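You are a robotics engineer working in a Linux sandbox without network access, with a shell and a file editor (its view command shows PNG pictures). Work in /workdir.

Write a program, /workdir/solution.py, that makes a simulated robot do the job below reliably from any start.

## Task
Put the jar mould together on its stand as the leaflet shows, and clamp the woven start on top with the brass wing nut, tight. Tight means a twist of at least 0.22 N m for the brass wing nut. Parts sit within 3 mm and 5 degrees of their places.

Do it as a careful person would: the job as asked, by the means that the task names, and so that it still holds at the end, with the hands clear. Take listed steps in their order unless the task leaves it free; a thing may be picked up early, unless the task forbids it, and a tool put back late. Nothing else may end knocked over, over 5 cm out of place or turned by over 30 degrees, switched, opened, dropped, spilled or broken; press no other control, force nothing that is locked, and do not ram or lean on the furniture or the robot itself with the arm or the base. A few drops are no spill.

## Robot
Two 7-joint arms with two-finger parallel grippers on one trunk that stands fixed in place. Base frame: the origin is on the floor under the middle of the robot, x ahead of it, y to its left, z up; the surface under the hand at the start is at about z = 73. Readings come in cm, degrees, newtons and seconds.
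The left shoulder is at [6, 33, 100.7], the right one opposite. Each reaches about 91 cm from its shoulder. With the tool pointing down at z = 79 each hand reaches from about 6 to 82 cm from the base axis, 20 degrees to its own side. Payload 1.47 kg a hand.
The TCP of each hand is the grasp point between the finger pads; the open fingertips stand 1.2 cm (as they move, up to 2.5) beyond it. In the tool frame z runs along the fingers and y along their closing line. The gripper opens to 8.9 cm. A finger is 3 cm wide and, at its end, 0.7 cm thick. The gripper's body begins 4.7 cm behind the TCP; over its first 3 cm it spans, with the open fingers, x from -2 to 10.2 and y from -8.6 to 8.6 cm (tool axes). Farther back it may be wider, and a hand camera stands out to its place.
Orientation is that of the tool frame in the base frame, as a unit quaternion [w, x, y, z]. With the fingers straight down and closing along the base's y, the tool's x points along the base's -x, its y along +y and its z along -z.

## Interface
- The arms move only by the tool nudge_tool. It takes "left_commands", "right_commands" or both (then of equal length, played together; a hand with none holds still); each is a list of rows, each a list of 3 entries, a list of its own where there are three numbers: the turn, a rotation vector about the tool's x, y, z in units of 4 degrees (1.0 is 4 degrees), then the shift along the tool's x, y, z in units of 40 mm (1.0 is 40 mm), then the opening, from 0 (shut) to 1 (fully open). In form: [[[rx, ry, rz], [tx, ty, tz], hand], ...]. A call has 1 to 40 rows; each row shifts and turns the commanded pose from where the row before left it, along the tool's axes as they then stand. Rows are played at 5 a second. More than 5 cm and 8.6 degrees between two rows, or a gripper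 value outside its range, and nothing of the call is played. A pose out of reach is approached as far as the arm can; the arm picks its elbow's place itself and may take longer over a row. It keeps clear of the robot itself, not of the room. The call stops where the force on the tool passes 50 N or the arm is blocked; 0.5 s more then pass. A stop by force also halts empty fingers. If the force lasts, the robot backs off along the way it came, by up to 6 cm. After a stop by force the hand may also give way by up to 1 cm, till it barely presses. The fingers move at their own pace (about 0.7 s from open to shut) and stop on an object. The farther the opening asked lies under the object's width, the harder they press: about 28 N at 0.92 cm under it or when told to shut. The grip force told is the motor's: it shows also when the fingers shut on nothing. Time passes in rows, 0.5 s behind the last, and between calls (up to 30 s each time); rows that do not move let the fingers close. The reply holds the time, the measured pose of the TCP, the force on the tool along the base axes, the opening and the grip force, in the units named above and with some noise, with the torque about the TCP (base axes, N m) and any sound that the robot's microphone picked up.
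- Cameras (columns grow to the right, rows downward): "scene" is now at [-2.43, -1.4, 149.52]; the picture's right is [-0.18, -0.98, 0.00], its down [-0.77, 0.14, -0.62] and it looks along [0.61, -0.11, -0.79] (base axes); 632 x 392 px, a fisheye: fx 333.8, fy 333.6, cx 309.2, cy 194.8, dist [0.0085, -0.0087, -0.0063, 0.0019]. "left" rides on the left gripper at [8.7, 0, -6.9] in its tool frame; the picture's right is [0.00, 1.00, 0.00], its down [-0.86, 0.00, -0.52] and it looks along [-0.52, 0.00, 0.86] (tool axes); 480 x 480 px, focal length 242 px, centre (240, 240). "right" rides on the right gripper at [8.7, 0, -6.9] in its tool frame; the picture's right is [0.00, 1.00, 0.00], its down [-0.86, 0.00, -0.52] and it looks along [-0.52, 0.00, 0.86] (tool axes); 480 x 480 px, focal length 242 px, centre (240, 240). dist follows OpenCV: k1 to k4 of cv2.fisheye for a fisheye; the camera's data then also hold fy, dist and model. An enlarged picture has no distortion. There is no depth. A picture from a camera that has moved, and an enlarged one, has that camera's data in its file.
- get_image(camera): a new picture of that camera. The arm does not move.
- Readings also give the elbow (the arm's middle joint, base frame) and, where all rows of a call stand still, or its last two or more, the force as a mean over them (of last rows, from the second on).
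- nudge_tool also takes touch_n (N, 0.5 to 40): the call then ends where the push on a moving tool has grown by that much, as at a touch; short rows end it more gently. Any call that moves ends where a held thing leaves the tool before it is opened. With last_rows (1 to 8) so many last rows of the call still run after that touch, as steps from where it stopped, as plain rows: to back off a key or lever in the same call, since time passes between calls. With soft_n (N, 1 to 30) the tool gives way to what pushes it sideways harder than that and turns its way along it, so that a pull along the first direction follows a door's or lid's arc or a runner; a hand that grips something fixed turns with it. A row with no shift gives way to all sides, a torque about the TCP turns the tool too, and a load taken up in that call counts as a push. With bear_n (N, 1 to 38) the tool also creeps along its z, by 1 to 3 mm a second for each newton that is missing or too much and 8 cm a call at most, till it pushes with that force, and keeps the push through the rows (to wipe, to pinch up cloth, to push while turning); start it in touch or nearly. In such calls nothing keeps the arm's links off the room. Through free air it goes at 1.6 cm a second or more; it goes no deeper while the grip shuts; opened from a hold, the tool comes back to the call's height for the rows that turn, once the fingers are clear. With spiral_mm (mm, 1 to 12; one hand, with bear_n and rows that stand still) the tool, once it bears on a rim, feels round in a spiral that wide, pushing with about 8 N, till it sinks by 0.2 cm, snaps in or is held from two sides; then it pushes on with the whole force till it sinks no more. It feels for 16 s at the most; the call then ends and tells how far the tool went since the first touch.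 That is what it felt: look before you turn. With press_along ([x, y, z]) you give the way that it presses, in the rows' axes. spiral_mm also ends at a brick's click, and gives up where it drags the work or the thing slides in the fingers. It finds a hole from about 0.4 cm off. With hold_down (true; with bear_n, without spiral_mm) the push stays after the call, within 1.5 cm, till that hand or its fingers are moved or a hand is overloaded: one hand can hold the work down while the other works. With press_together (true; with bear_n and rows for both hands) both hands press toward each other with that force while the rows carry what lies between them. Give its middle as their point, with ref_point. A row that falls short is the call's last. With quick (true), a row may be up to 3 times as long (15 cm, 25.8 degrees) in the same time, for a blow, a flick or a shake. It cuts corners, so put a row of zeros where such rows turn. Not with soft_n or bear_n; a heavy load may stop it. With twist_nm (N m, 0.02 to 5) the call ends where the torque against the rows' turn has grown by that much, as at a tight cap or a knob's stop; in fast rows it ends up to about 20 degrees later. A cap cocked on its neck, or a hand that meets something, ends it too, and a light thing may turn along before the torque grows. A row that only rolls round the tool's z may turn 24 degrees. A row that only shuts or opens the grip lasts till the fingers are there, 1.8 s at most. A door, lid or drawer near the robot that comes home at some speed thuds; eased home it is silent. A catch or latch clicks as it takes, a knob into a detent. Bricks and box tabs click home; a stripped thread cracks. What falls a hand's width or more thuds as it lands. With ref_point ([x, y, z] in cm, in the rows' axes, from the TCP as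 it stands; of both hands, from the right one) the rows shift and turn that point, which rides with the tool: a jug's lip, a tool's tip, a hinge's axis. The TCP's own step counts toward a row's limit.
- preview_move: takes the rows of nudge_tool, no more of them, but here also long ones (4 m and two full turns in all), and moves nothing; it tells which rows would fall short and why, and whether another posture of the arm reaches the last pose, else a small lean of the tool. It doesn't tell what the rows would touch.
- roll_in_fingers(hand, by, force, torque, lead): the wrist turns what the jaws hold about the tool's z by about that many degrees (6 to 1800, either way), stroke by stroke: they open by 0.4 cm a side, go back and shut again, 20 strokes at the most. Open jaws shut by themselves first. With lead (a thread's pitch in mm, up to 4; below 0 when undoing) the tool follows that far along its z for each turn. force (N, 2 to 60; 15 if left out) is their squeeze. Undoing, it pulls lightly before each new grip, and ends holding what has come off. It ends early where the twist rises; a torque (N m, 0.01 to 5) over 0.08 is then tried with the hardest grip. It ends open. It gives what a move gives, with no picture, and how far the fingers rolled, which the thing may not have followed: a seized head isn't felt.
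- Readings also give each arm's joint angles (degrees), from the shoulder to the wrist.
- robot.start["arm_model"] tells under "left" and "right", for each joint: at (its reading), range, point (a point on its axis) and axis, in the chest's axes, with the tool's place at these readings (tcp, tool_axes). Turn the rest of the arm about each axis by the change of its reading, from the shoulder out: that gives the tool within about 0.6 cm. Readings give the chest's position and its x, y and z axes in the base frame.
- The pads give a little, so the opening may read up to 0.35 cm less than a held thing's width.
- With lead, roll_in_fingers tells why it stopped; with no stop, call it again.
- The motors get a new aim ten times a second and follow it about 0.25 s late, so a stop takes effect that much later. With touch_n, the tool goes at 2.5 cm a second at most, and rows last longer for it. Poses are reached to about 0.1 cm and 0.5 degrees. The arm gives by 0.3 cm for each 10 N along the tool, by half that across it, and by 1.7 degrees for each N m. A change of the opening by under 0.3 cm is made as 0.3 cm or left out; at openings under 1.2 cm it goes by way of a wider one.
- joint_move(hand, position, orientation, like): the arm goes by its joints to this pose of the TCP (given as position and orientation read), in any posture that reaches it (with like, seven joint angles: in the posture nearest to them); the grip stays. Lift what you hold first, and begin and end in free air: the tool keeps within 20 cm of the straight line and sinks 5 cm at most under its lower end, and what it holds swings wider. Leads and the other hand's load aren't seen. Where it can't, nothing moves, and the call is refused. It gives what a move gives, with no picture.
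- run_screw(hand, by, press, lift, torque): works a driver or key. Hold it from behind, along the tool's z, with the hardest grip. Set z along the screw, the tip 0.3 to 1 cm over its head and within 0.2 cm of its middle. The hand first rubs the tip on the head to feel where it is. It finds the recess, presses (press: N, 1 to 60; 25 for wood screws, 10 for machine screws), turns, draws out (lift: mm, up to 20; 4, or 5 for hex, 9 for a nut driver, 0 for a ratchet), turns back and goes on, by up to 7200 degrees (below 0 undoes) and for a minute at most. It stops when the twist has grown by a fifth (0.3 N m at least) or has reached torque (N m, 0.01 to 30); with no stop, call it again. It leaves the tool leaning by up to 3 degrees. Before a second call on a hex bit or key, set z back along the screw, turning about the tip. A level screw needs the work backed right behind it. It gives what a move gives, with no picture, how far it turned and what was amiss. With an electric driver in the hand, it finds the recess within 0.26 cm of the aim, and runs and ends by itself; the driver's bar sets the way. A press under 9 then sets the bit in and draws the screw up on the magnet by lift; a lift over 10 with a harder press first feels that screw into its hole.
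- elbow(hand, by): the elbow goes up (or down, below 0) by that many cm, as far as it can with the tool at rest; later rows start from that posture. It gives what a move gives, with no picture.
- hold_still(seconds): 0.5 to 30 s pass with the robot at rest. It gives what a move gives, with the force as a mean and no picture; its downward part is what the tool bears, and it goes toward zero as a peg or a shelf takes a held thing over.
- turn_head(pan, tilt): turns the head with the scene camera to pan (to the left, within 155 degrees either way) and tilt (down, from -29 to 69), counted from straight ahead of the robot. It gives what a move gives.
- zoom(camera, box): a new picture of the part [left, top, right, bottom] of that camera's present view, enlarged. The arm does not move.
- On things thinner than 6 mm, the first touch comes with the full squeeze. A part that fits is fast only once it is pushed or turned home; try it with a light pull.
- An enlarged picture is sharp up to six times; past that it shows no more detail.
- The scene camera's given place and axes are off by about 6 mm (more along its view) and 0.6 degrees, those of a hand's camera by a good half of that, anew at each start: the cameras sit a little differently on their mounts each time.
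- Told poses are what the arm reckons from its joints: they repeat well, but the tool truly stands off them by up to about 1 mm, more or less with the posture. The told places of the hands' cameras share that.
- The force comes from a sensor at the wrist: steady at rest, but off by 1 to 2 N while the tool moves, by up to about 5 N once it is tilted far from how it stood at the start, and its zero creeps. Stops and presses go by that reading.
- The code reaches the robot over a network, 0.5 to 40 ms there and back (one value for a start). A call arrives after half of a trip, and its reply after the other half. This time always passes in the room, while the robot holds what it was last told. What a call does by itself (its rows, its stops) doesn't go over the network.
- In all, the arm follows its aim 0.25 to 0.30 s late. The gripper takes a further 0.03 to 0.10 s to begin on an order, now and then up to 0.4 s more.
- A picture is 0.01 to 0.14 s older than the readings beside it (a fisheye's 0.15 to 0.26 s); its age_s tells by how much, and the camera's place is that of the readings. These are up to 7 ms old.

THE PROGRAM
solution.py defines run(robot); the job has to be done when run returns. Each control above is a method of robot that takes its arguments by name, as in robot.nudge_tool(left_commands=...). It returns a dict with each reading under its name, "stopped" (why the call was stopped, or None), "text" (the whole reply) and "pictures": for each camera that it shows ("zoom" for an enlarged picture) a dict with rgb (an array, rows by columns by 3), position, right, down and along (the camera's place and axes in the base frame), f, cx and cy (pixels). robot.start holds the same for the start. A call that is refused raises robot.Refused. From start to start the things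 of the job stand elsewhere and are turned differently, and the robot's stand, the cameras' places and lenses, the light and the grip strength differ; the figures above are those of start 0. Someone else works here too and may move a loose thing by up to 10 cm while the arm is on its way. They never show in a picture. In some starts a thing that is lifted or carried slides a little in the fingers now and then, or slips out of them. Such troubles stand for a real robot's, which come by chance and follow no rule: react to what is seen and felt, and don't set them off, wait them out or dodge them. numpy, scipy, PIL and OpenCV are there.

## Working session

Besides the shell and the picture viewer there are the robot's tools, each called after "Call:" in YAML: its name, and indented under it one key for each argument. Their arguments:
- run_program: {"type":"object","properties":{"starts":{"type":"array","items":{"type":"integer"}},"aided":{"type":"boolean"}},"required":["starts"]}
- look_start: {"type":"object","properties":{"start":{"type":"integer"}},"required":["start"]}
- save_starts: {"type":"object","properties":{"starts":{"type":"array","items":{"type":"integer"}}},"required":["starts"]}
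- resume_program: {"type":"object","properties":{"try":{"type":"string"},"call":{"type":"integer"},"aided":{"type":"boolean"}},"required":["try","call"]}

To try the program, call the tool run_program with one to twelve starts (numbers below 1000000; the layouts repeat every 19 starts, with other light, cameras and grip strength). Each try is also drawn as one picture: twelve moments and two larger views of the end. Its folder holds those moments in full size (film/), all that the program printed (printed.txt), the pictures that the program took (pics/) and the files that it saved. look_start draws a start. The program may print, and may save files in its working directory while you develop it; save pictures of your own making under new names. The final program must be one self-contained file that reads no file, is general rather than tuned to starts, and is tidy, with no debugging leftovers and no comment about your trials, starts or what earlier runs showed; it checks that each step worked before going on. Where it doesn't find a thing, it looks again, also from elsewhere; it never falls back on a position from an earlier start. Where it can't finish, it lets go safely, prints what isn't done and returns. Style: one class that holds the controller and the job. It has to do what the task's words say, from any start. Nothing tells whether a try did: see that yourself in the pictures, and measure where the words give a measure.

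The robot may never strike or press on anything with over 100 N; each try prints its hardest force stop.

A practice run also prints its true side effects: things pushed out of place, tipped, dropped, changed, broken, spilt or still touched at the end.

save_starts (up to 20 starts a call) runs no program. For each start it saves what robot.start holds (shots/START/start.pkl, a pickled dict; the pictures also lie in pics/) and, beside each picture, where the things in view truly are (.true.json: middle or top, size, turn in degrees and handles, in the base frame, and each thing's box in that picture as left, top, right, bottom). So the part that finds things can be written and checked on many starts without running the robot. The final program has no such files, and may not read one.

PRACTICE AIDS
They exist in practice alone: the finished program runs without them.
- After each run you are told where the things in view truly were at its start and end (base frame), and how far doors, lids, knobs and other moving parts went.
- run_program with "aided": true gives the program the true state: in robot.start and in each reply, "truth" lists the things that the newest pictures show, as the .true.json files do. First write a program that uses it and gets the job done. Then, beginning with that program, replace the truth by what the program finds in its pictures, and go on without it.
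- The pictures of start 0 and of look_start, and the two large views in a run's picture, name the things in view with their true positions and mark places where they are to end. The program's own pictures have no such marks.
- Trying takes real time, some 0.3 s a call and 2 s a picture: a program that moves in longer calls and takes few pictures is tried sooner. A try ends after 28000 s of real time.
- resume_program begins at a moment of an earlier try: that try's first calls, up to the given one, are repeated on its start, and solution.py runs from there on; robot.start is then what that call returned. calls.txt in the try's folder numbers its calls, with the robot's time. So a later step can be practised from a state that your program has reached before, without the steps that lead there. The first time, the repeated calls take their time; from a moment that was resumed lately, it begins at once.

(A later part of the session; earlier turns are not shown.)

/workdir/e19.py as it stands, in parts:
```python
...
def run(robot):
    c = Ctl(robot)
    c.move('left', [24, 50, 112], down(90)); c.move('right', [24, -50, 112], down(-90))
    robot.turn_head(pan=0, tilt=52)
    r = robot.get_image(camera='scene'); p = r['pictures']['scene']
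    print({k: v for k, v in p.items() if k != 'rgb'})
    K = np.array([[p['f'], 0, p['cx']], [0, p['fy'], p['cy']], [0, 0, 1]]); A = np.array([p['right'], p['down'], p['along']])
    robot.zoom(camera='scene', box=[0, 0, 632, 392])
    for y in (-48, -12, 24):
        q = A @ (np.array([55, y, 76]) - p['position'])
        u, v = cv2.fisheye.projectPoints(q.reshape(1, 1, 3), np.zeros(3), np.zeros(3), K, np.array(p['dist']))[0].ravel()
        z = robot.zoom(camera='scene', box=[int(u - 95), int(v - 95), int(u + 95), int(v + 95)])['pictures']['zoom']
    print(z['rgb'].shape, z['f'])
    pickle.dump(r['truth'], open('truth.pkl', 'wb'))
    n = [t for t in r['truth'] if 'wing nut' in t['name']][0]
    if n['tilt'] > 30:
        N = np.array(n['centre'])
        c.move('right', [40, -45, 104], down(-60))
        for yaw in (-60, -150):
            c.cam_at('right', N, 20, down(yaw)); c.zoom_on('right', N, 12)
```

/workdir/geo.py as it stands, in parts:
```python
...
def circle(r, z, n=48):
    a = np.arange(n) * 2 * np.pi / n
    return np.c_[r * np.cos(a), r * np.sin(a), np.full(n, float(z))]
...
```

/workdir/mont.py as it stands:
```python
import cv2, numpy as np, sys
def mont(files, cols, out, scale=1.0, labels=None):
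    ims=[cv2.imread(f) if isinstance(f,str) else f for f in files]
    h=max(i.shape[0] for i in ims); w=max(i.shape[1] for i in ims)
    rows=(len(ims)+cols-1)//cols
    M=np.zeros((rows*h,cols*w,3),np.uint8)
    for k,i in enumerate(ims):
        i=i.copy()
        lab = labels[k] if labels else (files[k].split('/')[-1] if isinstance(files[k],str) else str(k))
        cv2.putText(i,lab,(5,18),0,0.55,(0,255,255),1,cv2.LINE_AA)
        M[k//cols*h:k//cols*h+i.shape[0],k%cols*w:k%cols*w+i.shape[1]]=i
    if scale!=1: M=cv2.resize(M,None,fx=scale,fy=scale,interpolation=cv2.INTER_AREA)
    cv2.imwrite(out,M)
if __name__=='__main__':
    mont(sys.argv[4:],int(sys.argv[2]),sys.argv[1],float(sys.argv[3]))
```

View /workdir/v/a.png

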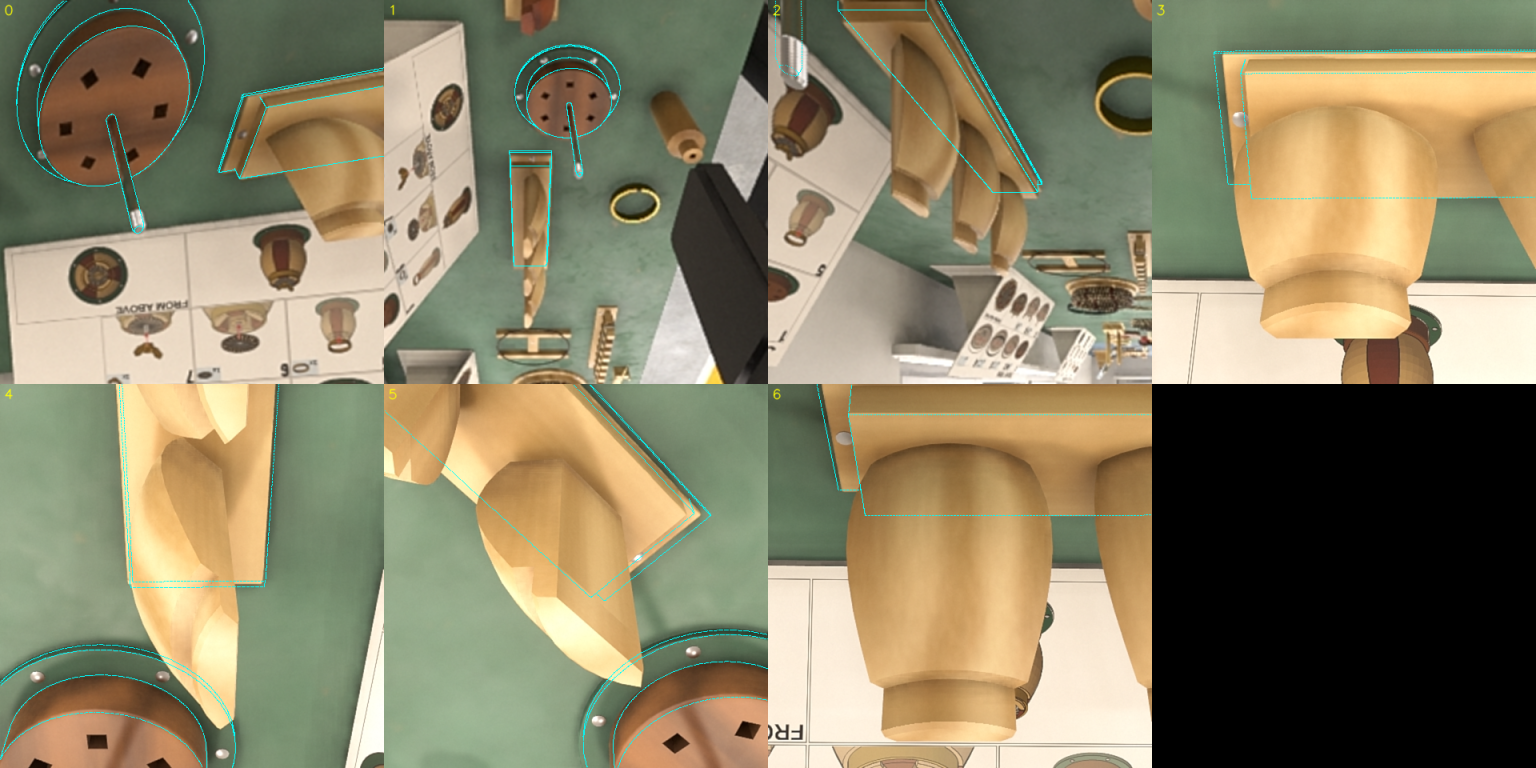

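```bash
mkdir -p /workdir/src; cd /workdir/src; cat > a_models.py <<'E'
"""Puts the jar mould together on its stand and clamps the woven start with the wing nut.

Every thing has a small 3-D model. It is found by matching the model's edges in pictures,
carried along a route that is checked against a height map, set down by touch and looked at
afterwards. Units are cm, degrees and newtons. A pose is a 4 x 4 matrix in the base frame.
"""
from types import SimpleNamespace as Record

import cv2
import numpy as np
from numpy.lib.stride_tricks import sliding_window_view
from numpy.linalg import inv, norm
from scipy.spatial import ConvexHull
from scipy.spatial.transform import Rotation

X, Y, Z = np.eye(3)
HANDS = ('left', 'right')
FULL_GAP = 8.9
CAMERA_AT = np.array([8.7, 0, -6.9])          # a hand's camera in its tool frame
CAMERA_ALONG = np.array([-0.515, 0, 0.857])


# ---------------------------------------------------------------- poses

def pose(at=(0, 0, 0), turn=(0, 0, 0)):
    """The pose with this place and this rotation vector."""
    T = np.eye(4)
    T[:3, :3] = Rotation.from_rotvec(np.radians(turn)).as_matrix()
    T[:3, 3] = at
    return T


def frame(x, y, z, at):
    """The pose, or the stack of poses, with these axes and this place."""
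    top = np.stack(np.broadcast_arrays(x, y, z, at), -1)
    return np.concatenate([top, np.broadcast_to(np.eye(4)[3], top.shape[:-2] + (1, 4))], -2)


def apply(T, points):
    points = np.asarray(points, float)
    if points.ndim == 1:
        return T[..., :3, :3] @ points + T[..., :3, 3]
    return points @ np.swapaxes(T[..., :3, :3], -1, -2) + T[..., None, :3, 3]


def moved(T, shift):
    """The pose shifted along the base axes."""
    T = T.copy()
    T[..., :3, 3] += shift
    return T


def turned(T, turn, about):
    """The pose turned about a point, by a rotation vector in base axes."""
    return pose(about, turn) @ moved(T, -np.asarray(about))


def turn_between(A, B):
    return np.degrees(Rotation.from_matrix(B[:3, :3] @ A[:3, :3].T).as_rotvec())


def unit(v):
    return v / (norm(v, axis=-1, keepdims=True) + 1e-12)


def dot(a, b):
    return (a * b).sum(-1)


def angle_between(a, b):
    return np.degrees(np.arccos(np.clip(dot(unit(a), unit(b)), -1, 1)))


def heading(angle):
    return np.array([np.cos(np.radians(angle)), np.sin(np.radians(angle)), 0])


def with_up(up):
    """The smallest turn that makes this direction of a thing point upward."""
    return pose(turn=unit(np.cross(up, Z)) * angle_between(np.asarray(up, float), Z))


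# ---------------------------------------------------------------- shapes

def solid(corners):
    """A convex solid: its planes, its triangles and the creases between them."""
    corners = np.asarray(corners, float)
    hull = ConvexHull(corners)
    normals = hull.equations[:, :3]
    ends, one, other = map(np.array, zip(*[
        (np.delete(hull.simplices[i], k), normals[i], normals[j])
        for i, around in enumerate(hull.neighbors) for k, j in enumerate(around)
        if i < j and normals[i] @ normals[j] < 1 - 1e-7]))
    distinct = np.unique(hull.equations.round(4), axis=0, return_index=True)[1]
    return Record(corners=corners, planes=hull.equations[distinct], ends=corners[ends],
                  triangles=corners[hull.simplices], one=one, other=other)


def box(xs, ys, zs):
    return solid([(x, y, z) for x in xs for y in ys for z in zs])


def ring(radius, z, angles=np.arange(0, 360, 10)):
    return np.array([radius * heading(a) + z * Z for a in angles])


def lathe(*profile):
    return solid(np.vstack([ring(radius, z) for radius, z in profile]))


def loop(points):
    return np.stack([points, np.roll(points, -1, 0)], 1)


def inside(body, points):
    return (points @ body.planes[:, :3].T + body.planes[:, 3] < 0).all(1)


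def hides(body, points, eye, shrink):
    """Which points the solid, made a little smaller, hides from the eye."""
    height = points @ body.planes[:, :3].T + body.planes[:, 3] + shrink
    slope = (eye - points) @ body.planes[:, :3].T + 1e-9
    crossing = -height / slope
    enters = np.where(slope < 0, crossing, 0).max(1).clip(0)
    return enters < np.where(slope > 0, crossing, 1).min(1).clip(None, 1)


def surface(bodies, spacing):
    """Points spread evenly over the solids."""
    triangles = np.vstack([body.triangles for body in bodies])
    areas = norm(np.cross(*np.swapaxes(triangles[:, 1:] - triangles[:, :1], 0, 1)), axis=1) / 2
    chance = np.random.default_rng(0)
    chosen = chance.choice(len(areas), int(8 * areas.sum() / spacing ** 2), p=areas / areas.sum())
    points = (triangles[chosen] * chance.dirichlet((1, 1, 1), len(chosen))[..., None]).sum(1)
    points = np.vstack([body.corners for body in bodies] + [points])
    return points[np.unique(np.round(points / spacing), axis=0, return_index=True)[1]]


def model(name, colour, solids, lines=(), blocks=(), **facts):
    """A kind of thing. Solids and lines have edges to be seen; blocks only take up room."""
    ends, one, other = [np.zeros((0, 2, 3))], [np.zeros((0, 3))], [np.zeros((0, 3))]
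    for body in solids:
        open_crease = np.ones(len(body.ends), bool)
        for neighbour in solids:
            if neighbour is not body:
                for side in (body.one - body.other, body.other - body.one):
                    open_crease &= ~inside(neighbour, body.ends.mean(1) + 0.03 * unit(side))
        ends.append(body.ends[open_crease])
        one.append(body.one[open_crease])
        other.append(body.other[open_crease])
    bodies = [*solids, *blocks]
    corners = np.vstack([body.corners for body in bodies])
    centre = (corners.min(0) + corners.max(0)) / 2
    radius = norm(corners - centre, axis=1).max()
    return Record(name=name, colour=np.array(colour), bodies=bodies, centre=centre, radius=radius,
                  ends=np.vstack(ends), one=np.vstack(one), other=np.vstack(other),
                  lines=np.vstack([ends[0], *lines]), corners=corners,
                  cloud=surface(bodies, radius / 7), skin=surface(solids or blocks, radius / 7),
                  **{'rests': [Z], 'symmetry': 1, 'pinches': (), **facts})


def pinch(closing, width, patch, play=0.5, squeeze=0.92, cost=0.0):
    """A way to hold a part: the jaws close along an axis on a patch, given by two corners."""
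    steps = np.linspace(0, 1, 7)
    shares = np.array(np.meshgrid(steps, steps, steps)).reshape(3, -1).T
    patch = np.unique(patch[0] + shares * np.subtract(patch[1], patch[0]), axis=0)
    return Record(closing=closing, width=width, patch=patch, squeeze=squeeze, cost=cost,
                  gap=min(width + 2 * play, FULL_GAP))


def stave(name, colour, half, **facts):
    """A sector of the jar. Its origin is where the tenon meets the foot; x points outward."""
    sin, cos = heading(half)[[1, 0]]

    def wedge(profile):
        corners = []
        for radius, z in profile:
            span = half - np.degrees(0.05 / radius)
            corners += [*ring(radius, z, np.linspace(-span, span, 11))]
            corners += [(2.45, side * (2.45 * sin - 0.05) / cos, z) for side in (-1, 1)]
        return solid(np.array(corners) - 3.8 * X)

    def across(radius, low, high, cost):
        x = radius * cos - 3.8
        return pinch(Y, 2 * (radius * sin - 0.05 * cos), ((x, 0, low), (x, 0, high)), cost=cost)

    belly = zip((5.15, 5.68, 6.035, 6.22, 6.21, 6.0, 5.615, 5.1, 4.5), np.arange(9) * 1.25)
    return model(
        name, colour,
        [wedge(belly), wedge([(3.8, 10), (3.8, 11.75)]), box((-.48, .48), (-.48, .48), (-1.3, 0))],
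        rests=[Z, X, -X, heading(160), heading(200), heading(90 - half), heading(half - 90)],
        pinches=[pinch(X, 1.36, ((-.68, -.6, 10.1), (-.68, .6, 11.7)), play=0.4),
                 across(3.8, 10.1, 11.7, cost=0.8),
                 pinch(X, 3.77, ((.54, -.4, 3.6), (.54, .4, 5.2)), cost=1.0),
                 across(6.22, 3.6, 5.2, cost=0.8)], **facts)


def nut_wing(side):
    outline = ((.8, .3), (1.68, .55), (2.45, 1.62), (2.17, 2.31), (1.33, 2.1), (.8, 1.13))
    return solid([(side * x, y, z) for x, z in outline for y in (-.19, .19)])


# Colours are log(red / green) and log(green / blue), counted from those of the table.
WOOD, REDWOOD, BRASS = (0.45, 0.3), (0.9, 0.25), (0.45, 1.1)
SOCKET_RADIUS = 3.8
STAND_HEIGHT = 3.45
HOLE_SPACING = 9.5

STAND = model(
    'stand', (0.75, 0.25),
    [lathe((5.94, -3), (5.94, 0)), lathe((.375, 0), (.375, 13), (.27, 13.3))],
    lines=[loop(apply(pose(turn=a * Z), ring(.74, .01, (45, 135, 225, 315)) + SOCKET_RADIUS * X))
           for a in range(30, 360, 60)],
    blocks=[lathe((7.7, -STAND_HEIGHT), (7.7, -3))], symmetry=6, foot=STAND_HEIGHT)
RACK = model('rack', WOOD, [box((-2.8, 3.6), (-13.5, 13.5), (-1.7, 0)),
                            box((-3.1, 3.8), (-14.7, 14.7), (-2, -1.7))], foot=2.0)
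BOARD = model('board', WOOD, [box((-2.5, 2.5), (-11.5, 3.5), (0, .75))],
              blocks=[lathe((1, .75), (1, 2.15)), lathe((.4, 2.15), (.4, 3.2))], foot=0.0)
LEAFLET = model('leaflet', (0.25, -0.1), [solid([
    (x, y, z) for x, z in ((-9.6, 0), (9.6, 0), (4.9, 26.5), (5.1, 26.5)) for y in (-21.9, 21.9)])],
    foot=0.0)

# For a part, foot is the height of its origin over the table where it is laid out, and way lists
# the offsets from its place by which it comes in. It is lowered to the height stop over its place
# and may be let go at the height slack, from where it slides home by itself.
WIDE = stave('wide stave', WOOD, 39, foot=2.0, way=[(0, 0, 2.9)], stop=-0.3, slack=0.4)
NARROW = stave('narrow stave', REDWOOD, 21, foot=2.0, way=[(4.6, 0, 2.9), (0.1, 0, 2.0)],
               stop=-0.3, slack=1.05)
CORE = model(
    'core', (0.55, 0.45),
    [lathe((1.9, 0), (2.35, 1.5), (2.35, 9.65)), lathe((1.2, 9.65), (1.2, 11.85))],
    lines=[loop(ring(.46, 11.86))], rests=[Z, X], symmetry=24,
    pinches=[pinch(Y, 2.35, ((0, 0, 9.9), (0, 0, 11.8)), play=0.6),
             pinch(Y, 4.7, ((0, 0, 5), (0, 0, 7.5)), play=0.7, cost=1.0)],
    foot=0.0, way=[(0, 0, 14.9)], stop=2.3, slack=2.6)
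HOOP = model(
    'hoop', BRASS, [],
    lines=[loop(ring(radius, z)) for radius in (3.86, 4.15) for z in (0, 1.6)],
    blocks=[solid(np.vstack([ring(radius, z, (a, a + 10, a + 20))
                             for radius in (3.9, 4.15) for z in (0, 1.6)]))
            for a in range(0, 360, 20)],
    rests=[Z, X], symmetry=24,
    pinches=[pinch(Y, 8.27, ((0, 0, .2), (0, 0, 1.5)), squeeze=0.6),
             pinch(Y, 0.55, ((-.3, 3.87, .2), (.3, 3.87, 1.5)), play=0.6, cost=2.0)],
    foot=0.0, way=[(0, 0, 5.0)], stop=-0.3, slack=0.7)
DISC = model(
    'woven start', (0.4, 0.1), [lathe((2.78, 0), (2.78, .4))], symmetry=24,
    pinches=[pinch(Y, 5.6, ((0, 0, .15), (0, 0, .38)), squeeze=0.3)],
    foot=2.2, way=[(0, 0, 6.0)], stop=-0.3, slack=0.7)
NUT = model(
    'wing nut', BRASS, [lathe((.94, 0), (.94, 1.14)), nut_wing(1), nut_wing(-1)],
    lines=[loop(ring(.42, z)) for z in (-.01, 1.15)],
    rests=[Z, Y, heading(72), heading(108), unit(Y - 0.5 * Z), unit(0.3 * Y - Z)], symmetry=2,
    pinches=[pinch(Y, 0.4, ((-1.3, 0, 1.4), (1.3, 0, 2.0)), play=0.7),
             pinch(X, 4.9, ((0, -.15, 1.5), (0, .15, 1.7)), squeeze=0.4, cost=0.5)],
    foot=0.75, way=[(0, 0, 3.0)], stop=-0.4, slack=0.2)


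def centre_of(thing):
    return apply(thing.pose, thing.kind.centre)


def resting_poses(kind, ups, step):
    """Every distinct way for a kind to rest at the origin with one of these directions up."""
    poses = []
    for up in ups:
        T = with_up(up)
        T[2, 3] = -apply(T, kind.corners[kind.corners[:, 2] >= 0])[:, 2].min()
        span = 360 / kind.symmetry if abs(up[2]) > 0.999 else 360
        poses += [pose(turn=a * Z) @ T for a in np.arange(0, span - step / 2 if span > 20 else 1, step)]
    return poses

E
cat > b_vision.py <<'E'

# ---------------------------------------------------------------- pictures

# Brightness and two differences of colour; the colours count more, so that shadows count less.
CHANNELS = np.array([[.33, .33, .33], [1, -1, 0], [0, .7, -.7]], np.float32)


def make_view(picture, camera, mount, error, fingers):
    """A picture made ready for matching. error is the camera's correction in its mount's axes."""
    rgb = picture['rgb'].astype(np.float32)
    logs = np.log(cv2.GaussianBlur(rgb, (0, 0), 1.5) + 6)
    tint = logs[..., :2] - logs[..., 1:]
    green = (tint[..., 0] < -0.08) & (tint[..., 1] > -0.05)
    table = np.median(tint[green], axis=0) if green.mean() > 0.01 else np.array([-0.25, 0.12])
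    return Record(image=cv2.GaussianBlur(np.sqrt(rgb) @ CHANNELS.T, (0, 0), 0.8), tint=tint - table,
                  told=camera_pose(picture), f=picture['f'], size=np.array(rgb.shape[1::-1]),
                  middle=np.array([picture['cx'], picture['cy']]), camera=camera, mount=mount,
                  error=error, nudge=np.zeros(6), fingers=fingers)


def camera_pose(picture):
    return frame(*(np.array(picture[key], float) for key in ('right', 'down', 'along', 'position')))


def eye_of(view):
    error = view.error + view.nudge
    return view.mount @ pose(error[:3], error[3:]) @ inv(view.mount) @ view.told


def project(view, points):
    local = apply(inv(eye_of(view)), points)
    return view.middle + view.f * local[..., :2] / np.maximum(local[..., 2:], 0.5)


def ray_point(view, pixel, z):
    """Where the ray through a pixel is at the height z."""
    eye = eye_of(view)
    ray = eye[:3, :3] @ np.append((pixel - view.middle) / view.f, 1)
    return eye[:3, 3] + ray * (z - eye[2, 3]) / min(ray[2], -0.05)


def pixels_per_cm(view, point):
    return view.f / max(apply(inv(eye_of(view)), point)[2], 1)


def in_picture(view, pixels):
    return ((pixels > 3) & (pixels < view.size - 4)).all(-1)


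def sample(image, pixels):
    return cv2.remap(image, pixels.astype(np.float32), None, cv2.INTER_LINEAR,
                     borderMode=cv2.BORDER_REPLICATE)


def likeness(tint, colour):
    """How like a colour these tints are, from 0 to 1."""
    return np.exp(-0.5 * dot(*[(tint - colour) / (0.2, 0.2 + 0.25 * abs(colour[1]))] * 2))


def in_sight(thing, points, eye, others):
    """Which of these points of a thing none of the others hides from the eye."""
    seen = np.ones(len(points), bool)
    line = centre_of(thing) - eye
    for other in others:
        aside = centre_of(other) - eye
        aside -= line * np.clip(aside @ line / (line @ line), 0, 1)
        if other is not thing and norm(aside) < other.kind.radius + thing.kind.radius:
            local = apply(inv(other.pose), np.vstack([eye, points]))
            for body in other.kind.bodies:
                seen &= ~hides(body, local[1:], local[0], other.kind.radius / 60)
    return seen


def facing(kind, points, eye):
    """Which of these points the thing itself does not hide, all in its own frame."""
    return ~np.any([hides(body, points, eye, 0.02) for body in kind.bodies], axis=0)


def outline(thing, view, others, count):
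    """About so many points on the edges that a thing shows in a view."""
    kind, eye = thing.kind, eye_of(view)[:3, 3]
    local = apply(inv(thing.pose), eye)
    sight = local - kind.ends[:, 0]
    one, other = dot(kind.one, sight) > 0, dot(kind.other, sight) > 0
    rims, creases = kind.ends[one != other], kind.ends[one & other & (dot(kind.one, kind.other) < .8)]
    ends = np.vstack([creases, rims, kind.lines])
    along = ends[:, 1] - ends[:, 0]
    total = np.cumsum(norm(along, axis=1))
    marks = (np.arange(count) + 0.5) * total[-1] / count
    which = np.searchsorted(total, marks)
    points = ends[which, 1] - unit(along[which]) * (total[which] - marks)[:, None]
    shown = facing(kind, points, local)
    points, which = apply(thing.pose, points[shown]), which[shown]
    planes = unit(np.cross(along[which] @ thing.pose[:3, :3].T, points - eye))
    pixels, beside = project(view, np.array([points, points + 0.01 * planes]))
    ahead = unit(project(view, points + 0.01 * along[which] @ thing.pose[:3, :3].T) - pixels)
    normals = ahead[:, ::-1] * (1, -1)
    seen = in_picture(view, pixels) & in_sight(thing, points, eye, others + view.fingers)
    return Record(points=points[seen], pixels=pixels[seen], normals=normals[seen],
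                  planes=(planes * 0.01 / (dot(beside - pixels, normals)[:, None] + 1e-9))[seen],
                  weights=np.where(which[seen] < len(creases), 0.4, 1.0), share=seen.mean())


def skin_pixels(thing, view, others):
    """Pixels on the surface that a thing shows in a view."""
    kind, eye = thing.kind, eye_of(view)[:3, 3]
    points = kind.skin[::len(kind.skin) // 120 + 1]
    points = apply(thing.pose, points[facing(kind, points, apply(inv(thing.pose), eye))])
    pixels = project(view, points)
    return pixels[in_picture(view, pixels) & in_sight(thing, points, eye, others + view.fingers)]


def edge_offsets(view, edges, reach):
    """How many pixels across each edge point the picture has an edge, and where it has one."""
    steps = np.arange(-reach - 1.5, reach + 1.6, 0.5)
    across = edges.pixels[:, None] + steps[:, None] * edges.normals[:, None]
    tangents = edges.normals[:, None, ::-1] * (1, -1)
    profiles = sum(sample(view.image, across + side * tangents) for side in (-1.5, 0, 1.5)) / 3
    slopes = norm(profiles[:, 2:] - profiles[:, :-2], axis=2)
    before, here, after, steps = slopes[:, :-2], slopes[:, 1:-1], slopes[:, 2:], steps[2:-2]
    peaks = (here >= before) & (here > after) & (here > 0.14)
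    best = (peaks * np.minimum(here, 0.8) * np.exp(-(steps / reach) ** 2)).argmax(1)
    chosen = np.arange(len(best)), best
    bend = (before - 2 * here + after)[chosen] - 1e-9
    return steps[best] + 0.25 * (before - after)[chosen] / bend, peaks[chosen]


def quality(thing, view, others):
    """How well a view bears out a thing's pose and colour, from 0 to 1."""
    edges, skin = outline(thing, view, others, 240), skin_pixels(thing, view, others)
    if len(edges.pixels) < 12 or len(skin) < 4:
        return 0.0
    near = max(1.2, thing.kind.radius * pixels_per_cm(view, centre_of(thing)) / 70)
    offsets, found = edge_offsets(view, edges, 2 * near)
    support = np.average(found & (abs(offsets) < near), weights=edges.weights)
    colour = likeness(sample(view.tint, skin[None]), thing.kind.colour).mean()
    return support * min(1, colour / 0.4) * min(1, edges.share / 0.4)


def belief(thing, shift, turn, axes=np.eye(4)):
    """That a thing is where it is thought to be, give or take so much along and about these axes."""
    spread = np.concatenate([np.broadcast_to(shift, 3), np.broadcast_to(turn, 3)])
    both = np.kron(np.eye(2), axes[:3, :3])
    return Record(thing=thing, pose=thing.pose, firmness=both @ np.diag(spread ** -2.0) @ both.T)


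def fit(beliefs, views, others, shares=(0.1, 0.05, 0.025, 0.012), cameras=()):
    """Moves things onto the edges in the views, and corrects the named cameras along with them."""
    count = len(beliefs) + (len(cameras) + len(views) if cameras else 0)
    slots = [slice(6 * i, 6 * i + 6) for i in range(count)]
    errors = [next(v.error for v in views if v.camera == camera) for camera in cameras]
    corrections = errors + [view.nudge for view in views if cameras]
    spreads = [(0.6, 0.6)] * len(cameras) + [(0.05, 0.08)] * len(views)
    for share in shares:
        rows, offsets, widths = [np.zeros((0, 6 * count))], [[]], [[]]
        for k, view in enumerate(views):
            for slot, thing in zip(slots, (b.thing for b in beliefs)):
                size = thing.kind.radius * pixels_per_cm(view, centre_of(thing))
                edges = outline(thing, view, others, int(np.clip(3 * size, 60, 400)))
                if len(edges.pixels) < 6:
                    continue
                reach = np.clip(share * size, 1.5 + 25 * share, 2 + 160 * share)
                offset, found = edge_offsets(view, edges, reach)
                points, planes = edges.points[found], edges.planes[found]
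                planes = planes / dot(planes, planes)[:, None]
                row = np.zeros((len(points), 6 * count))
                row[:, slot] = np.c_[planes, np.radians(np.cross(points - centre_of(thing), planes))]
                if cameras:
                    axes, lever = view.mount[:3, :3], points - view.mount[:3, 3]
                    for i in (cameras.index(view.camera), len(cameras) + k):
                        row[:, slots[len(beliefs) + i]] = -np.c_[
                            planes @ axes, np.radians(np.cross(lever, planes)) @ axes]
                rows.append(row)
                offsets.append(offset[found])
                widths.append(np.full(len(points), reach / 3))
        rows, offsets, widths = map(np.concatenate, (rows, offsets, widths))
        firmness, drift = np.zeros((6 * count, 6 * count)), np.zeros(6 * count)
        for slot, b in zip(slots, beliefs):
            firmness[slot, slot] = b.firmness
            drift[slot] = np.r_[centre_of(b.thing) - apply(b.pose, b.thing.kind.centre),
                                turn_between(b.pose, b.thing.pose)]
        for slot, correction, spread in zip(slots[len(beliefs):], corrections, spreads):
            firmness[slot, slot], drift[slot] = np.diag(np.repeat(spread, 3) ** -2.0), correction
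        step = np.zeros(6 * count)
        for _ in range(5):
            weights = 0.25 / (widths ** 2 + (offsets - rows @ step) ** 2)
            step = np.linalg.solve(rows.T @ (rows * weights[:, None]) + firmness,
                                   rows.T @ (weights * offsets) - firmness @ drift)
        for slot, thing in zip(slots, (b.thing for b in beliefs)):
            thing.pose = moved(turned(thing.pose, step[slot][3:], centre_of(thing)), step[slot][:3])
        for slot, correction in zip(slots[len(beliefs):], corrections):
            correction += step[slot]


def edge_maps(view, middle, half, scale):
    """Around a pixel, at a reduced scale: how clear an edge runs in each of eight directions."""
    steps = np.arange(-half, half + 1) / scale
    pixels = middle + np.stack(np.meshgrid(steps, steps), -1)
    image = sample(cv2.GaussianBlur(view.image, (0, 0), 0.45 / scale), pixels)
    down, right = np.gradient(image, axis=(0, 1))
    total = dot(down, down) + dot(right, right) + 0.18 ** 2
    maps = []
    for cos, sin, _ in map(heading, np.arange(8) * 22.5):
        slope = cos * right + sin * down
        clear = (dot(slope, slope) / total).astype(np.float32) ** 3
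        maps.append(cv2.GaussianBlur(cv2.dilate(clear, np.ones((2, 2))), (0, 0), 1.0))
    return np.array(maps) - 0.7 * np.mean(maps, axis=0), pixels


def map_windows(maps, pixels, layers, reach):
    """For points given from the maps' middle, the maps' values at every shift within reach."""
    windows = sliding_window_view(maps, (2 * reach + 1,) * 2, axis=(1, 2))
    u, v = np.clip(np.round(pixels + maps.shape[1] // 2 - reach), 0, windows.shape[1] - 1).astype(int).T
    return windows[layers, v, u]


def directions(normals):
    return np.round(np.degrees(np.arctan2(normals[:, 1], normals[:, 0])) / 22.5).astype(int) % 8


def match(kind, poses, view, others, within):
    """Slides each pose sideways, within so many cm, to where it suits a view best; best first."""
    centre = np.mean([apply(T, kind.centre) for T in poses], axis=0)
    middle, per_cm = project(view, centre), pixels_per_cm(view, centre)
    scale = min(1.0, 36 / (kind.radius * per_cm))
    reach = int(within * per_cm * scale) + 1
    maps, pixels = edge_maps(view, middle, reach + int(1.5 * kind.radius * per_cm * scale), scale)
    colour = likeness(sample(view.tint, pixels), kind.colour).astype(np.float32)[None]
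    matches = []
    for T in poses:
        thing = Record(kind=kind, pose=T)
        edges, skin = outline(thing, view, others, 110), skin_pixels(thing, view, others)
        if len(edges.pixels) < 10 or len(skin) < 4:
            continue
        scores = map_windows(maps, (edges.pixels - middle) * scale, directions(edges.normals), reach)
        scores = np.tensordot(edges.weights, scores, 1) / (edges.weights.sum() + 8)
        scores += 0.3 * map_windows(colour, (skin - middle) * scale, 0, reach).mean(0)
        shift = (np.array(np.unravel_index(scores.argmax(), scores.shape))[::-1] - reach) / scale
        old = centre_of(thing)
        new = ray_point(view, project(view, old) + shift, old[2])
        matches.append((scores.max(), moved(T, new - old)))
    return sorted(matches, key=lambda m: -m[0])


def line_up(view, things):
    """Turns a view's camera until the things' edges fall on the picture's, all at once."""
    edges = [outline(thing, view, things, 120) for thing in things]
    pixels, normals = (np.vstack([getattr(e, key) for e in edges]) for key in ('pixels', 'normals'))
    scale, reach = 120 / view.f, 12
    maps, _ = edge_maps(view, view.size / 2, reach + int(view.size.max() * scale / 2), scale)
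    scores = map_windows(maps, (pixels - view.size / 2) * scale, directions(normals), reach).sum(0)
    down, right = (np.array(np.unravel_index(scores.argmax(), scores.shape)) - reach) / scale
    view.nudge[3:] += np.degrees([down / view.f, -right / view.f, 0])


def coloured_spots(kind, view, others, count):
    """The pixels around which a view shows most of a kind's colour that no other thing explains."""
    amount = likeness(view.tint, kind.colour).astype(np.float32)
    for other in others + view.fingers:
        for body in other.kind.bodies:
            pixels = project(view, apply(other.pose, body.corners)).clip(-3000, 3000)
            cv2.fillConvexPoly(amount, cv2.convexHull(pixels.round().astype(np.int32)), 0)
    size = kind.radius * pixels_per_cm(view, ray_point(view, view.size / 2, 75))
    amount = cv2.GaussianBlur(cv2.resize(amount, None, fx=.25, fy=.25, interpolation=cv2.INTER_AREA),
                              (0, 0), size / 7)
    spots = []
    for _ in range(count):
        _, most, _, where = cv2.minMaxLoc(amount)
        if most < 0.03:
            break
        spots.append(4 * np.array(where) + 1.5)
        cv2.circle(amount, where, int(size / 4) + 1, 0, -1)
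    return spots


def sightings(kind, view, others, places, poses, within, tries=4):
    """Fits of a kind near these places (on what it would rest), each with its quality; best first."""
    matches = []
    for place in places:
        around = [moved(T, place - apply(T, kind.centre) * (1, 1, 0)) for T in poses]
        matches += match(kind, around, view, others, within)[:tries]
    found = []
    for _, T in sorted(matches, key=lambda m: -m[0])[:3 * tries]:
        thing = Record(kind=kind, pose=T)
        fit([belief(thing, (2, 2, 0.6), (4, 4, 10))], [view], others)
        found.append((quality(thing, view, others), thing.pose))
    return sorted(found, key=lambda f: -f[0])

E
cd ..; cat > lib.py <<'E'
import json,pickle,glob,time,sys,os
exec(''.join(open(f).read() for f in sorted(glob.glob('/workdir/src/[a-y]_*.py'))))
from mont import mont
def picture(f):
    f=f[:-4] if f.endswith('.png') else f
    d=json.load(open(f+'.json')); d['rgb']=cv2.imread(f+'.png')[...,::-1]; return d
def load(f,mount=None,error=None,camera='scene'):
    p=picture(f); v=make_view(p,camera,camera_pose(p) if mount is None else mount,np.zeros(6) if error is None else error,[]); v.rgb=p['rgb']; return v
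def draw(v,things,k=1,col=(255,255,0),im=None):
    im=cv2.resize(np.ascontiguousarray(v.rgb[...,::-1]),None,fx=k,fy=k,interpolation=cv2.INTER_CUBIC) if im is None else im
    for t in things:
        for u,w in outline(t,v,things,int(np.clip(9*k*t.kind.radius*pixels_per_cm(v,centre_of(t)),100,3000))).pixels: im[int(round((w+.5)*k-.5)),int(round((u+.5)*k-.5))]=col
    return im
LAY={0:(54,-12),1:(69,-7),11:(69,-7),2:(59,-17),3:(49,-12),4:(54,-17),8:(54,-17),9:(54,-17),5:(49,-2),6:(59,-12),7:(64,-22),10:(54,-22),17:(54,-22),12:(49,-17),13:(64,-17),14:(59,-7),15:(49,-7),16:(64,-12),18:(54,-12)}
def world(n):
    S=np.array([*LAY[n%19],0.]); tr=json.load(open(f'/workdir/shots/{n%19}/pics/000_scene.true.json'))['things']
    g=lambda k:[t for t in tr if k in t['name']][0]
    W=[Record(kind=STAND,pose=pose(S+76.45*Z))]
    for k,s in ((WIDE,1),(NARROW,-1)):
        W+=[Record(kind=k,pose=pose(S+(5,s*y,75),180*Z)) for y in (17,26.5,36)]+[Record(kind=RACK,pose=pose(S+(5,s*26.5,75)))]
    W+=[Record(kind=BOARD,pose=pose(S+(-11,-20,73))),Record(kind=DISC,pose=pose(S+(-11,-20,75.2)))]
    W+=[Record(kind=k,pose=pose([*g(nm)['centre'][:2],73])) for k,nm in ((CORE,'core'),(HOOP,'neck hoop'))]
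    t=g('wing nut'); T=pose(turn=t['yaw']*Z)@pose(turn=t['tilt']*X)
    W+=[Record(kind=NUT,pose=moved(T,np.array(t['centre'])-apply(T,NUT.centre)) if t['tilt'] else pose([*t['centre'][:2],73.75],t['yaw']*Z))]
    return W
E
cat > t1.py <<'E'
from lib import *
res={}
for n in (19,20,22,24,26,28,29,31,33,34,35,37):
    D=f'runs/022_start{n}/pics/'; m=camera_pose(picture(D+'005_scene')); e=np.zeros(6)
    V=[load(D+f'00{i}_zoom',m,e) for i in (7,8,9)]; W=world(n)
    t=time.time()
    for v in V: line_up(v,W)
    fit([belief(t_,.02,.3) for t_ in W],V,W,cameras=['scene'])
    for th in W:
        v=min(V,key=lambda v:norm(project(v,centre_of(th))-316)); sk=skin_pixels(th,v,W); ti=sample(v.tint,sk[None])[0]
        res.setdefault(th.kind.name,[]).append([*np.median(ti,0),*(np.percentile(ti,84,0)-np.percentile(ti,16,0))/2,likeness(ti,th.kind.colour).mean(),quality(th,v,W)])
    print(n,e.round(2),round(time.time()-t,2))
    if n==26: mont([draw(v,W) for v in V[::-1]],3,'v/a.png',.9)
for k,r in res.items(): r=np.array(r); print(k.ljust(13),r.mean(0).round(2),r.min(0).round(2)[[0,1,4,5]],r.max(0).round(2)[:2])
E
python3 t1.py
```

```text
19 [-0.23  0.4  -0.28  0.61 -0.52  0.48] 0.87
20 [ 0.27 -0.5  -0.78 -0.33 -0.37 -0.4 ] 0.85
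22 [-0.05 -0.18  0.04 -0.18 -0.56  0.06] 0.9
24 [-0.2   0.15 -0.74  1.05 -0.46  0.38] 0.87
26 [ 0.94 -1.64 -0.01 -0.31  0.58  0.41] 0.87
28 [ 0.27 -0.11 -0.37  0.51  0.68  0.16] 0.9
29 [ 1.2  -2.25 -0.48 -1.25 -0.95  0.13] 0.84
31 [-0.14  0.34 -0.4   0.85  0.49 -0.19] 0.91
33 [ 0.01  0.08 -0.71 -0.05 -0.02 -0.44] 0.88
34 [-0.12  0.38  0.9  -0.27 -0.25  0.03] 0.89
35 [-0.65 -0.16 -0.57  0.16  0.31  0.41] 0.95
37 [ 0.15 -1.41  0.41 -0.29  0.17 -0.  ] 0.65
stand         [0.55 0.13 0.17 0.08 0.42 0.96] [0.53 0.12 0.39 0.74] [0.55 0.14]
wide stave    [0.39 0.23 0.03 0.05 0.89 0.79] [0.35 0.2  0.79 0.34] [0.43 0.26]
rack          [0.4  0.2  0.06 0.07 0.81 0.91] [ 0.24 -0.16  0.4   0.35] [0.44 0.28]
narrow stave  [0.59 0.14 0.16 0.08 0.37 0.69] [ 0.24 -0.17  0.    0.  ] [0.74 0.19]
board         [0.25 0.1  0.07 0.05 0.47 0.67] [ 0.06 -0.17  0.13  0.  ] [0.34 0.18]
woven start   [0.35 0.03 0.03 0.05 0.86 0.71] [ 0.24 -0.17  0.35  0.  ] [0.37 0.06]
core          [0.43 0.27 0.1  0.1  0.61 0.79] [0.38 0.21 0.52 0.25] [0.47 0.33]
hoop          [0.26 0.5  0.12 0.29 0.33 0.65] [0.17 0.35 0.22 0.22] [0.31 0.55]
wing nut      [0.5  0.63 0.07 0.28 0.52 0.73] [ 0.24 -0.17  0.02  0.  ] [0.55 0.77]
```

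```bash
cd /workdir; sed -i 's/    print(n,e.round(2),round(time.time()-t,2))/    print(n,e.round(2),V[1].nudge.round(2),[round(r[-1][-1],2) for r in res.values()])/; s/if n==26/if n==37/' t1.py; python3 t1.py | head -12
```

```text
19 [-0.23  0.4  -0.28  0.61 -0.52  0.48] [ 0.01 -0.   -0.01  0.01 -0.01 -0.02] [np.float64(0.99), np.float64(0.92), np.float64(0.97), np.float64(0.96), np.float64(0.92), np.float64(0.81), np.float64(0.86), np.float64(0.86), np.float64(0.93)]
20 [ 0.27 -0.5  -0.78 -0.33 -0.37 -0.4 ] [-0.01 -0.04  0.09  0.01 -0.07 -0.04] [np.float64(0.74), np.float64(0.96), np.float64(0.72), np.float64(0.81), np.float64(0.2), np.float64(0.64), np.float64(0.91), np.float64(0.38), np.float64(0.48)]
22 [-0.05 -0.18  0.04 -0.18 -0.56  0.06] [-0.01  0.01 -0.01  0.    0.01  0.03] [np.float64(0.98), np.float64(0.85), np.float64(0.98), np.float64(0.93), np.float64(0.92), np.float64(0.87), np.float64(0.87), np.float64(0.9), np.float64(0.96)]
24 [-0.2   0.15 -0.74  1.05 -0.46  0.38] [ 0.    0.01  0.01  0.02 -0.    0.02] [np.float64(0.98), np.float64(0.98), np.float64(0.96), np.float64(0.78), np.float64(0.94), np.float64(0.8), np.float64(0.88), np.float64(0.83), np.float64(0.98)]
26 [ 0.94 -1.64 -0.01 -0.31  0.58  0.41] [ 0.   -0.01 -0.   -0.02  0.02 -0.1 ] [np.float64(0.98), np.float64(0.46), np.float64(0.98), np.float64(0.94), np.float64(0.66), np.float64(0.62), np.float64(0.66), np.float64(0.22), np.float64(0.63)]
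28 [ 0.27 -0.11 -0.37  0.51  0.68  0.16] [ 0.   -0.    0.04  0.02 -0.01 -0.01] [np.float64(1.0), np.float64(0.88), np.float64(0.98), np.float64(0.98), np.float64(0.87), np.float64(0.86), np.float64(0.89), np.float64(0.83), np.float64(0.9)]
29 [ 1.2  -2.25 -0.48 -1.25 -0.95  0.13] [-0.03 -0.   -0.02  0.02  0.05  0.22] [np.float64(0.99), np.float64(0.52), np.float64(0.76), np.float64(0.18), np.float64(0.51), np.float64(0.65), np.float64(0.64), np.float64(0.34), np.float64(0.57)]
31 [-0.14  0.34 -0.4   0.85  0.49 -0.19] [-0.   -0.    0.01  0.01  0.   -0.01] [np.float64(0.99), np.float64(0.89), np.float64(0.98), np.float64(0.95), np.float64(0.96), np.float64(0.86), np.float64(0.85), np.float64(0.89), np.float64(0.98)]
33 [ 0.01  0.08 -0.71 -0.05 -0.02 -0.44] [ 0.    0.   -0.01 -0.   -0.01  0.02] [np.float64(1.0), np.float64(0.89), np.float64(0.97), np.float64(0.86), np.float64(0.92), np.float64(0.86), np.float64(0.89), np.float64(0.77), np.float64(0.96)]
34 [-0.12  0.38  0.9  -0.27 -0.25  0.03] [-0.01  0.01 -0.01  0.01  0.01  0.04] [np.float64(1.0), np.float64(0.95), np.float64(0.98), np.float64(0.87), np.float64(0.94), np.float64(0.91), np.float64(0.86), np.float64(0.76), np.float64(0.97)]
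35 [-0.65 -0.16 -0.57  0.16  0.31  0.41] [-0.01  0.   -0.01  0.01  0.    0.02] [np.float64(1.0), np.float64(0.91), np.float64(0.35), np.float64(0.0), np.float64(0.0), np.float64(0.0), np.float64(0.88), np.float64(0.74), np.float64(0.0)]
37 [ 0.15 -1.41  0.41 -0.29  0.17 -0.  ] [-0.01 -0.01  0.03 -0.01  0.03 -0.03] [np.float64(0.83), np.float64(0.89), np.float64(0.84), np.float64(0.2), np.float64(0.16), np.float64(0.62), np.float64(0.25), np.float64(0.3), np.float64(0.43)]
```

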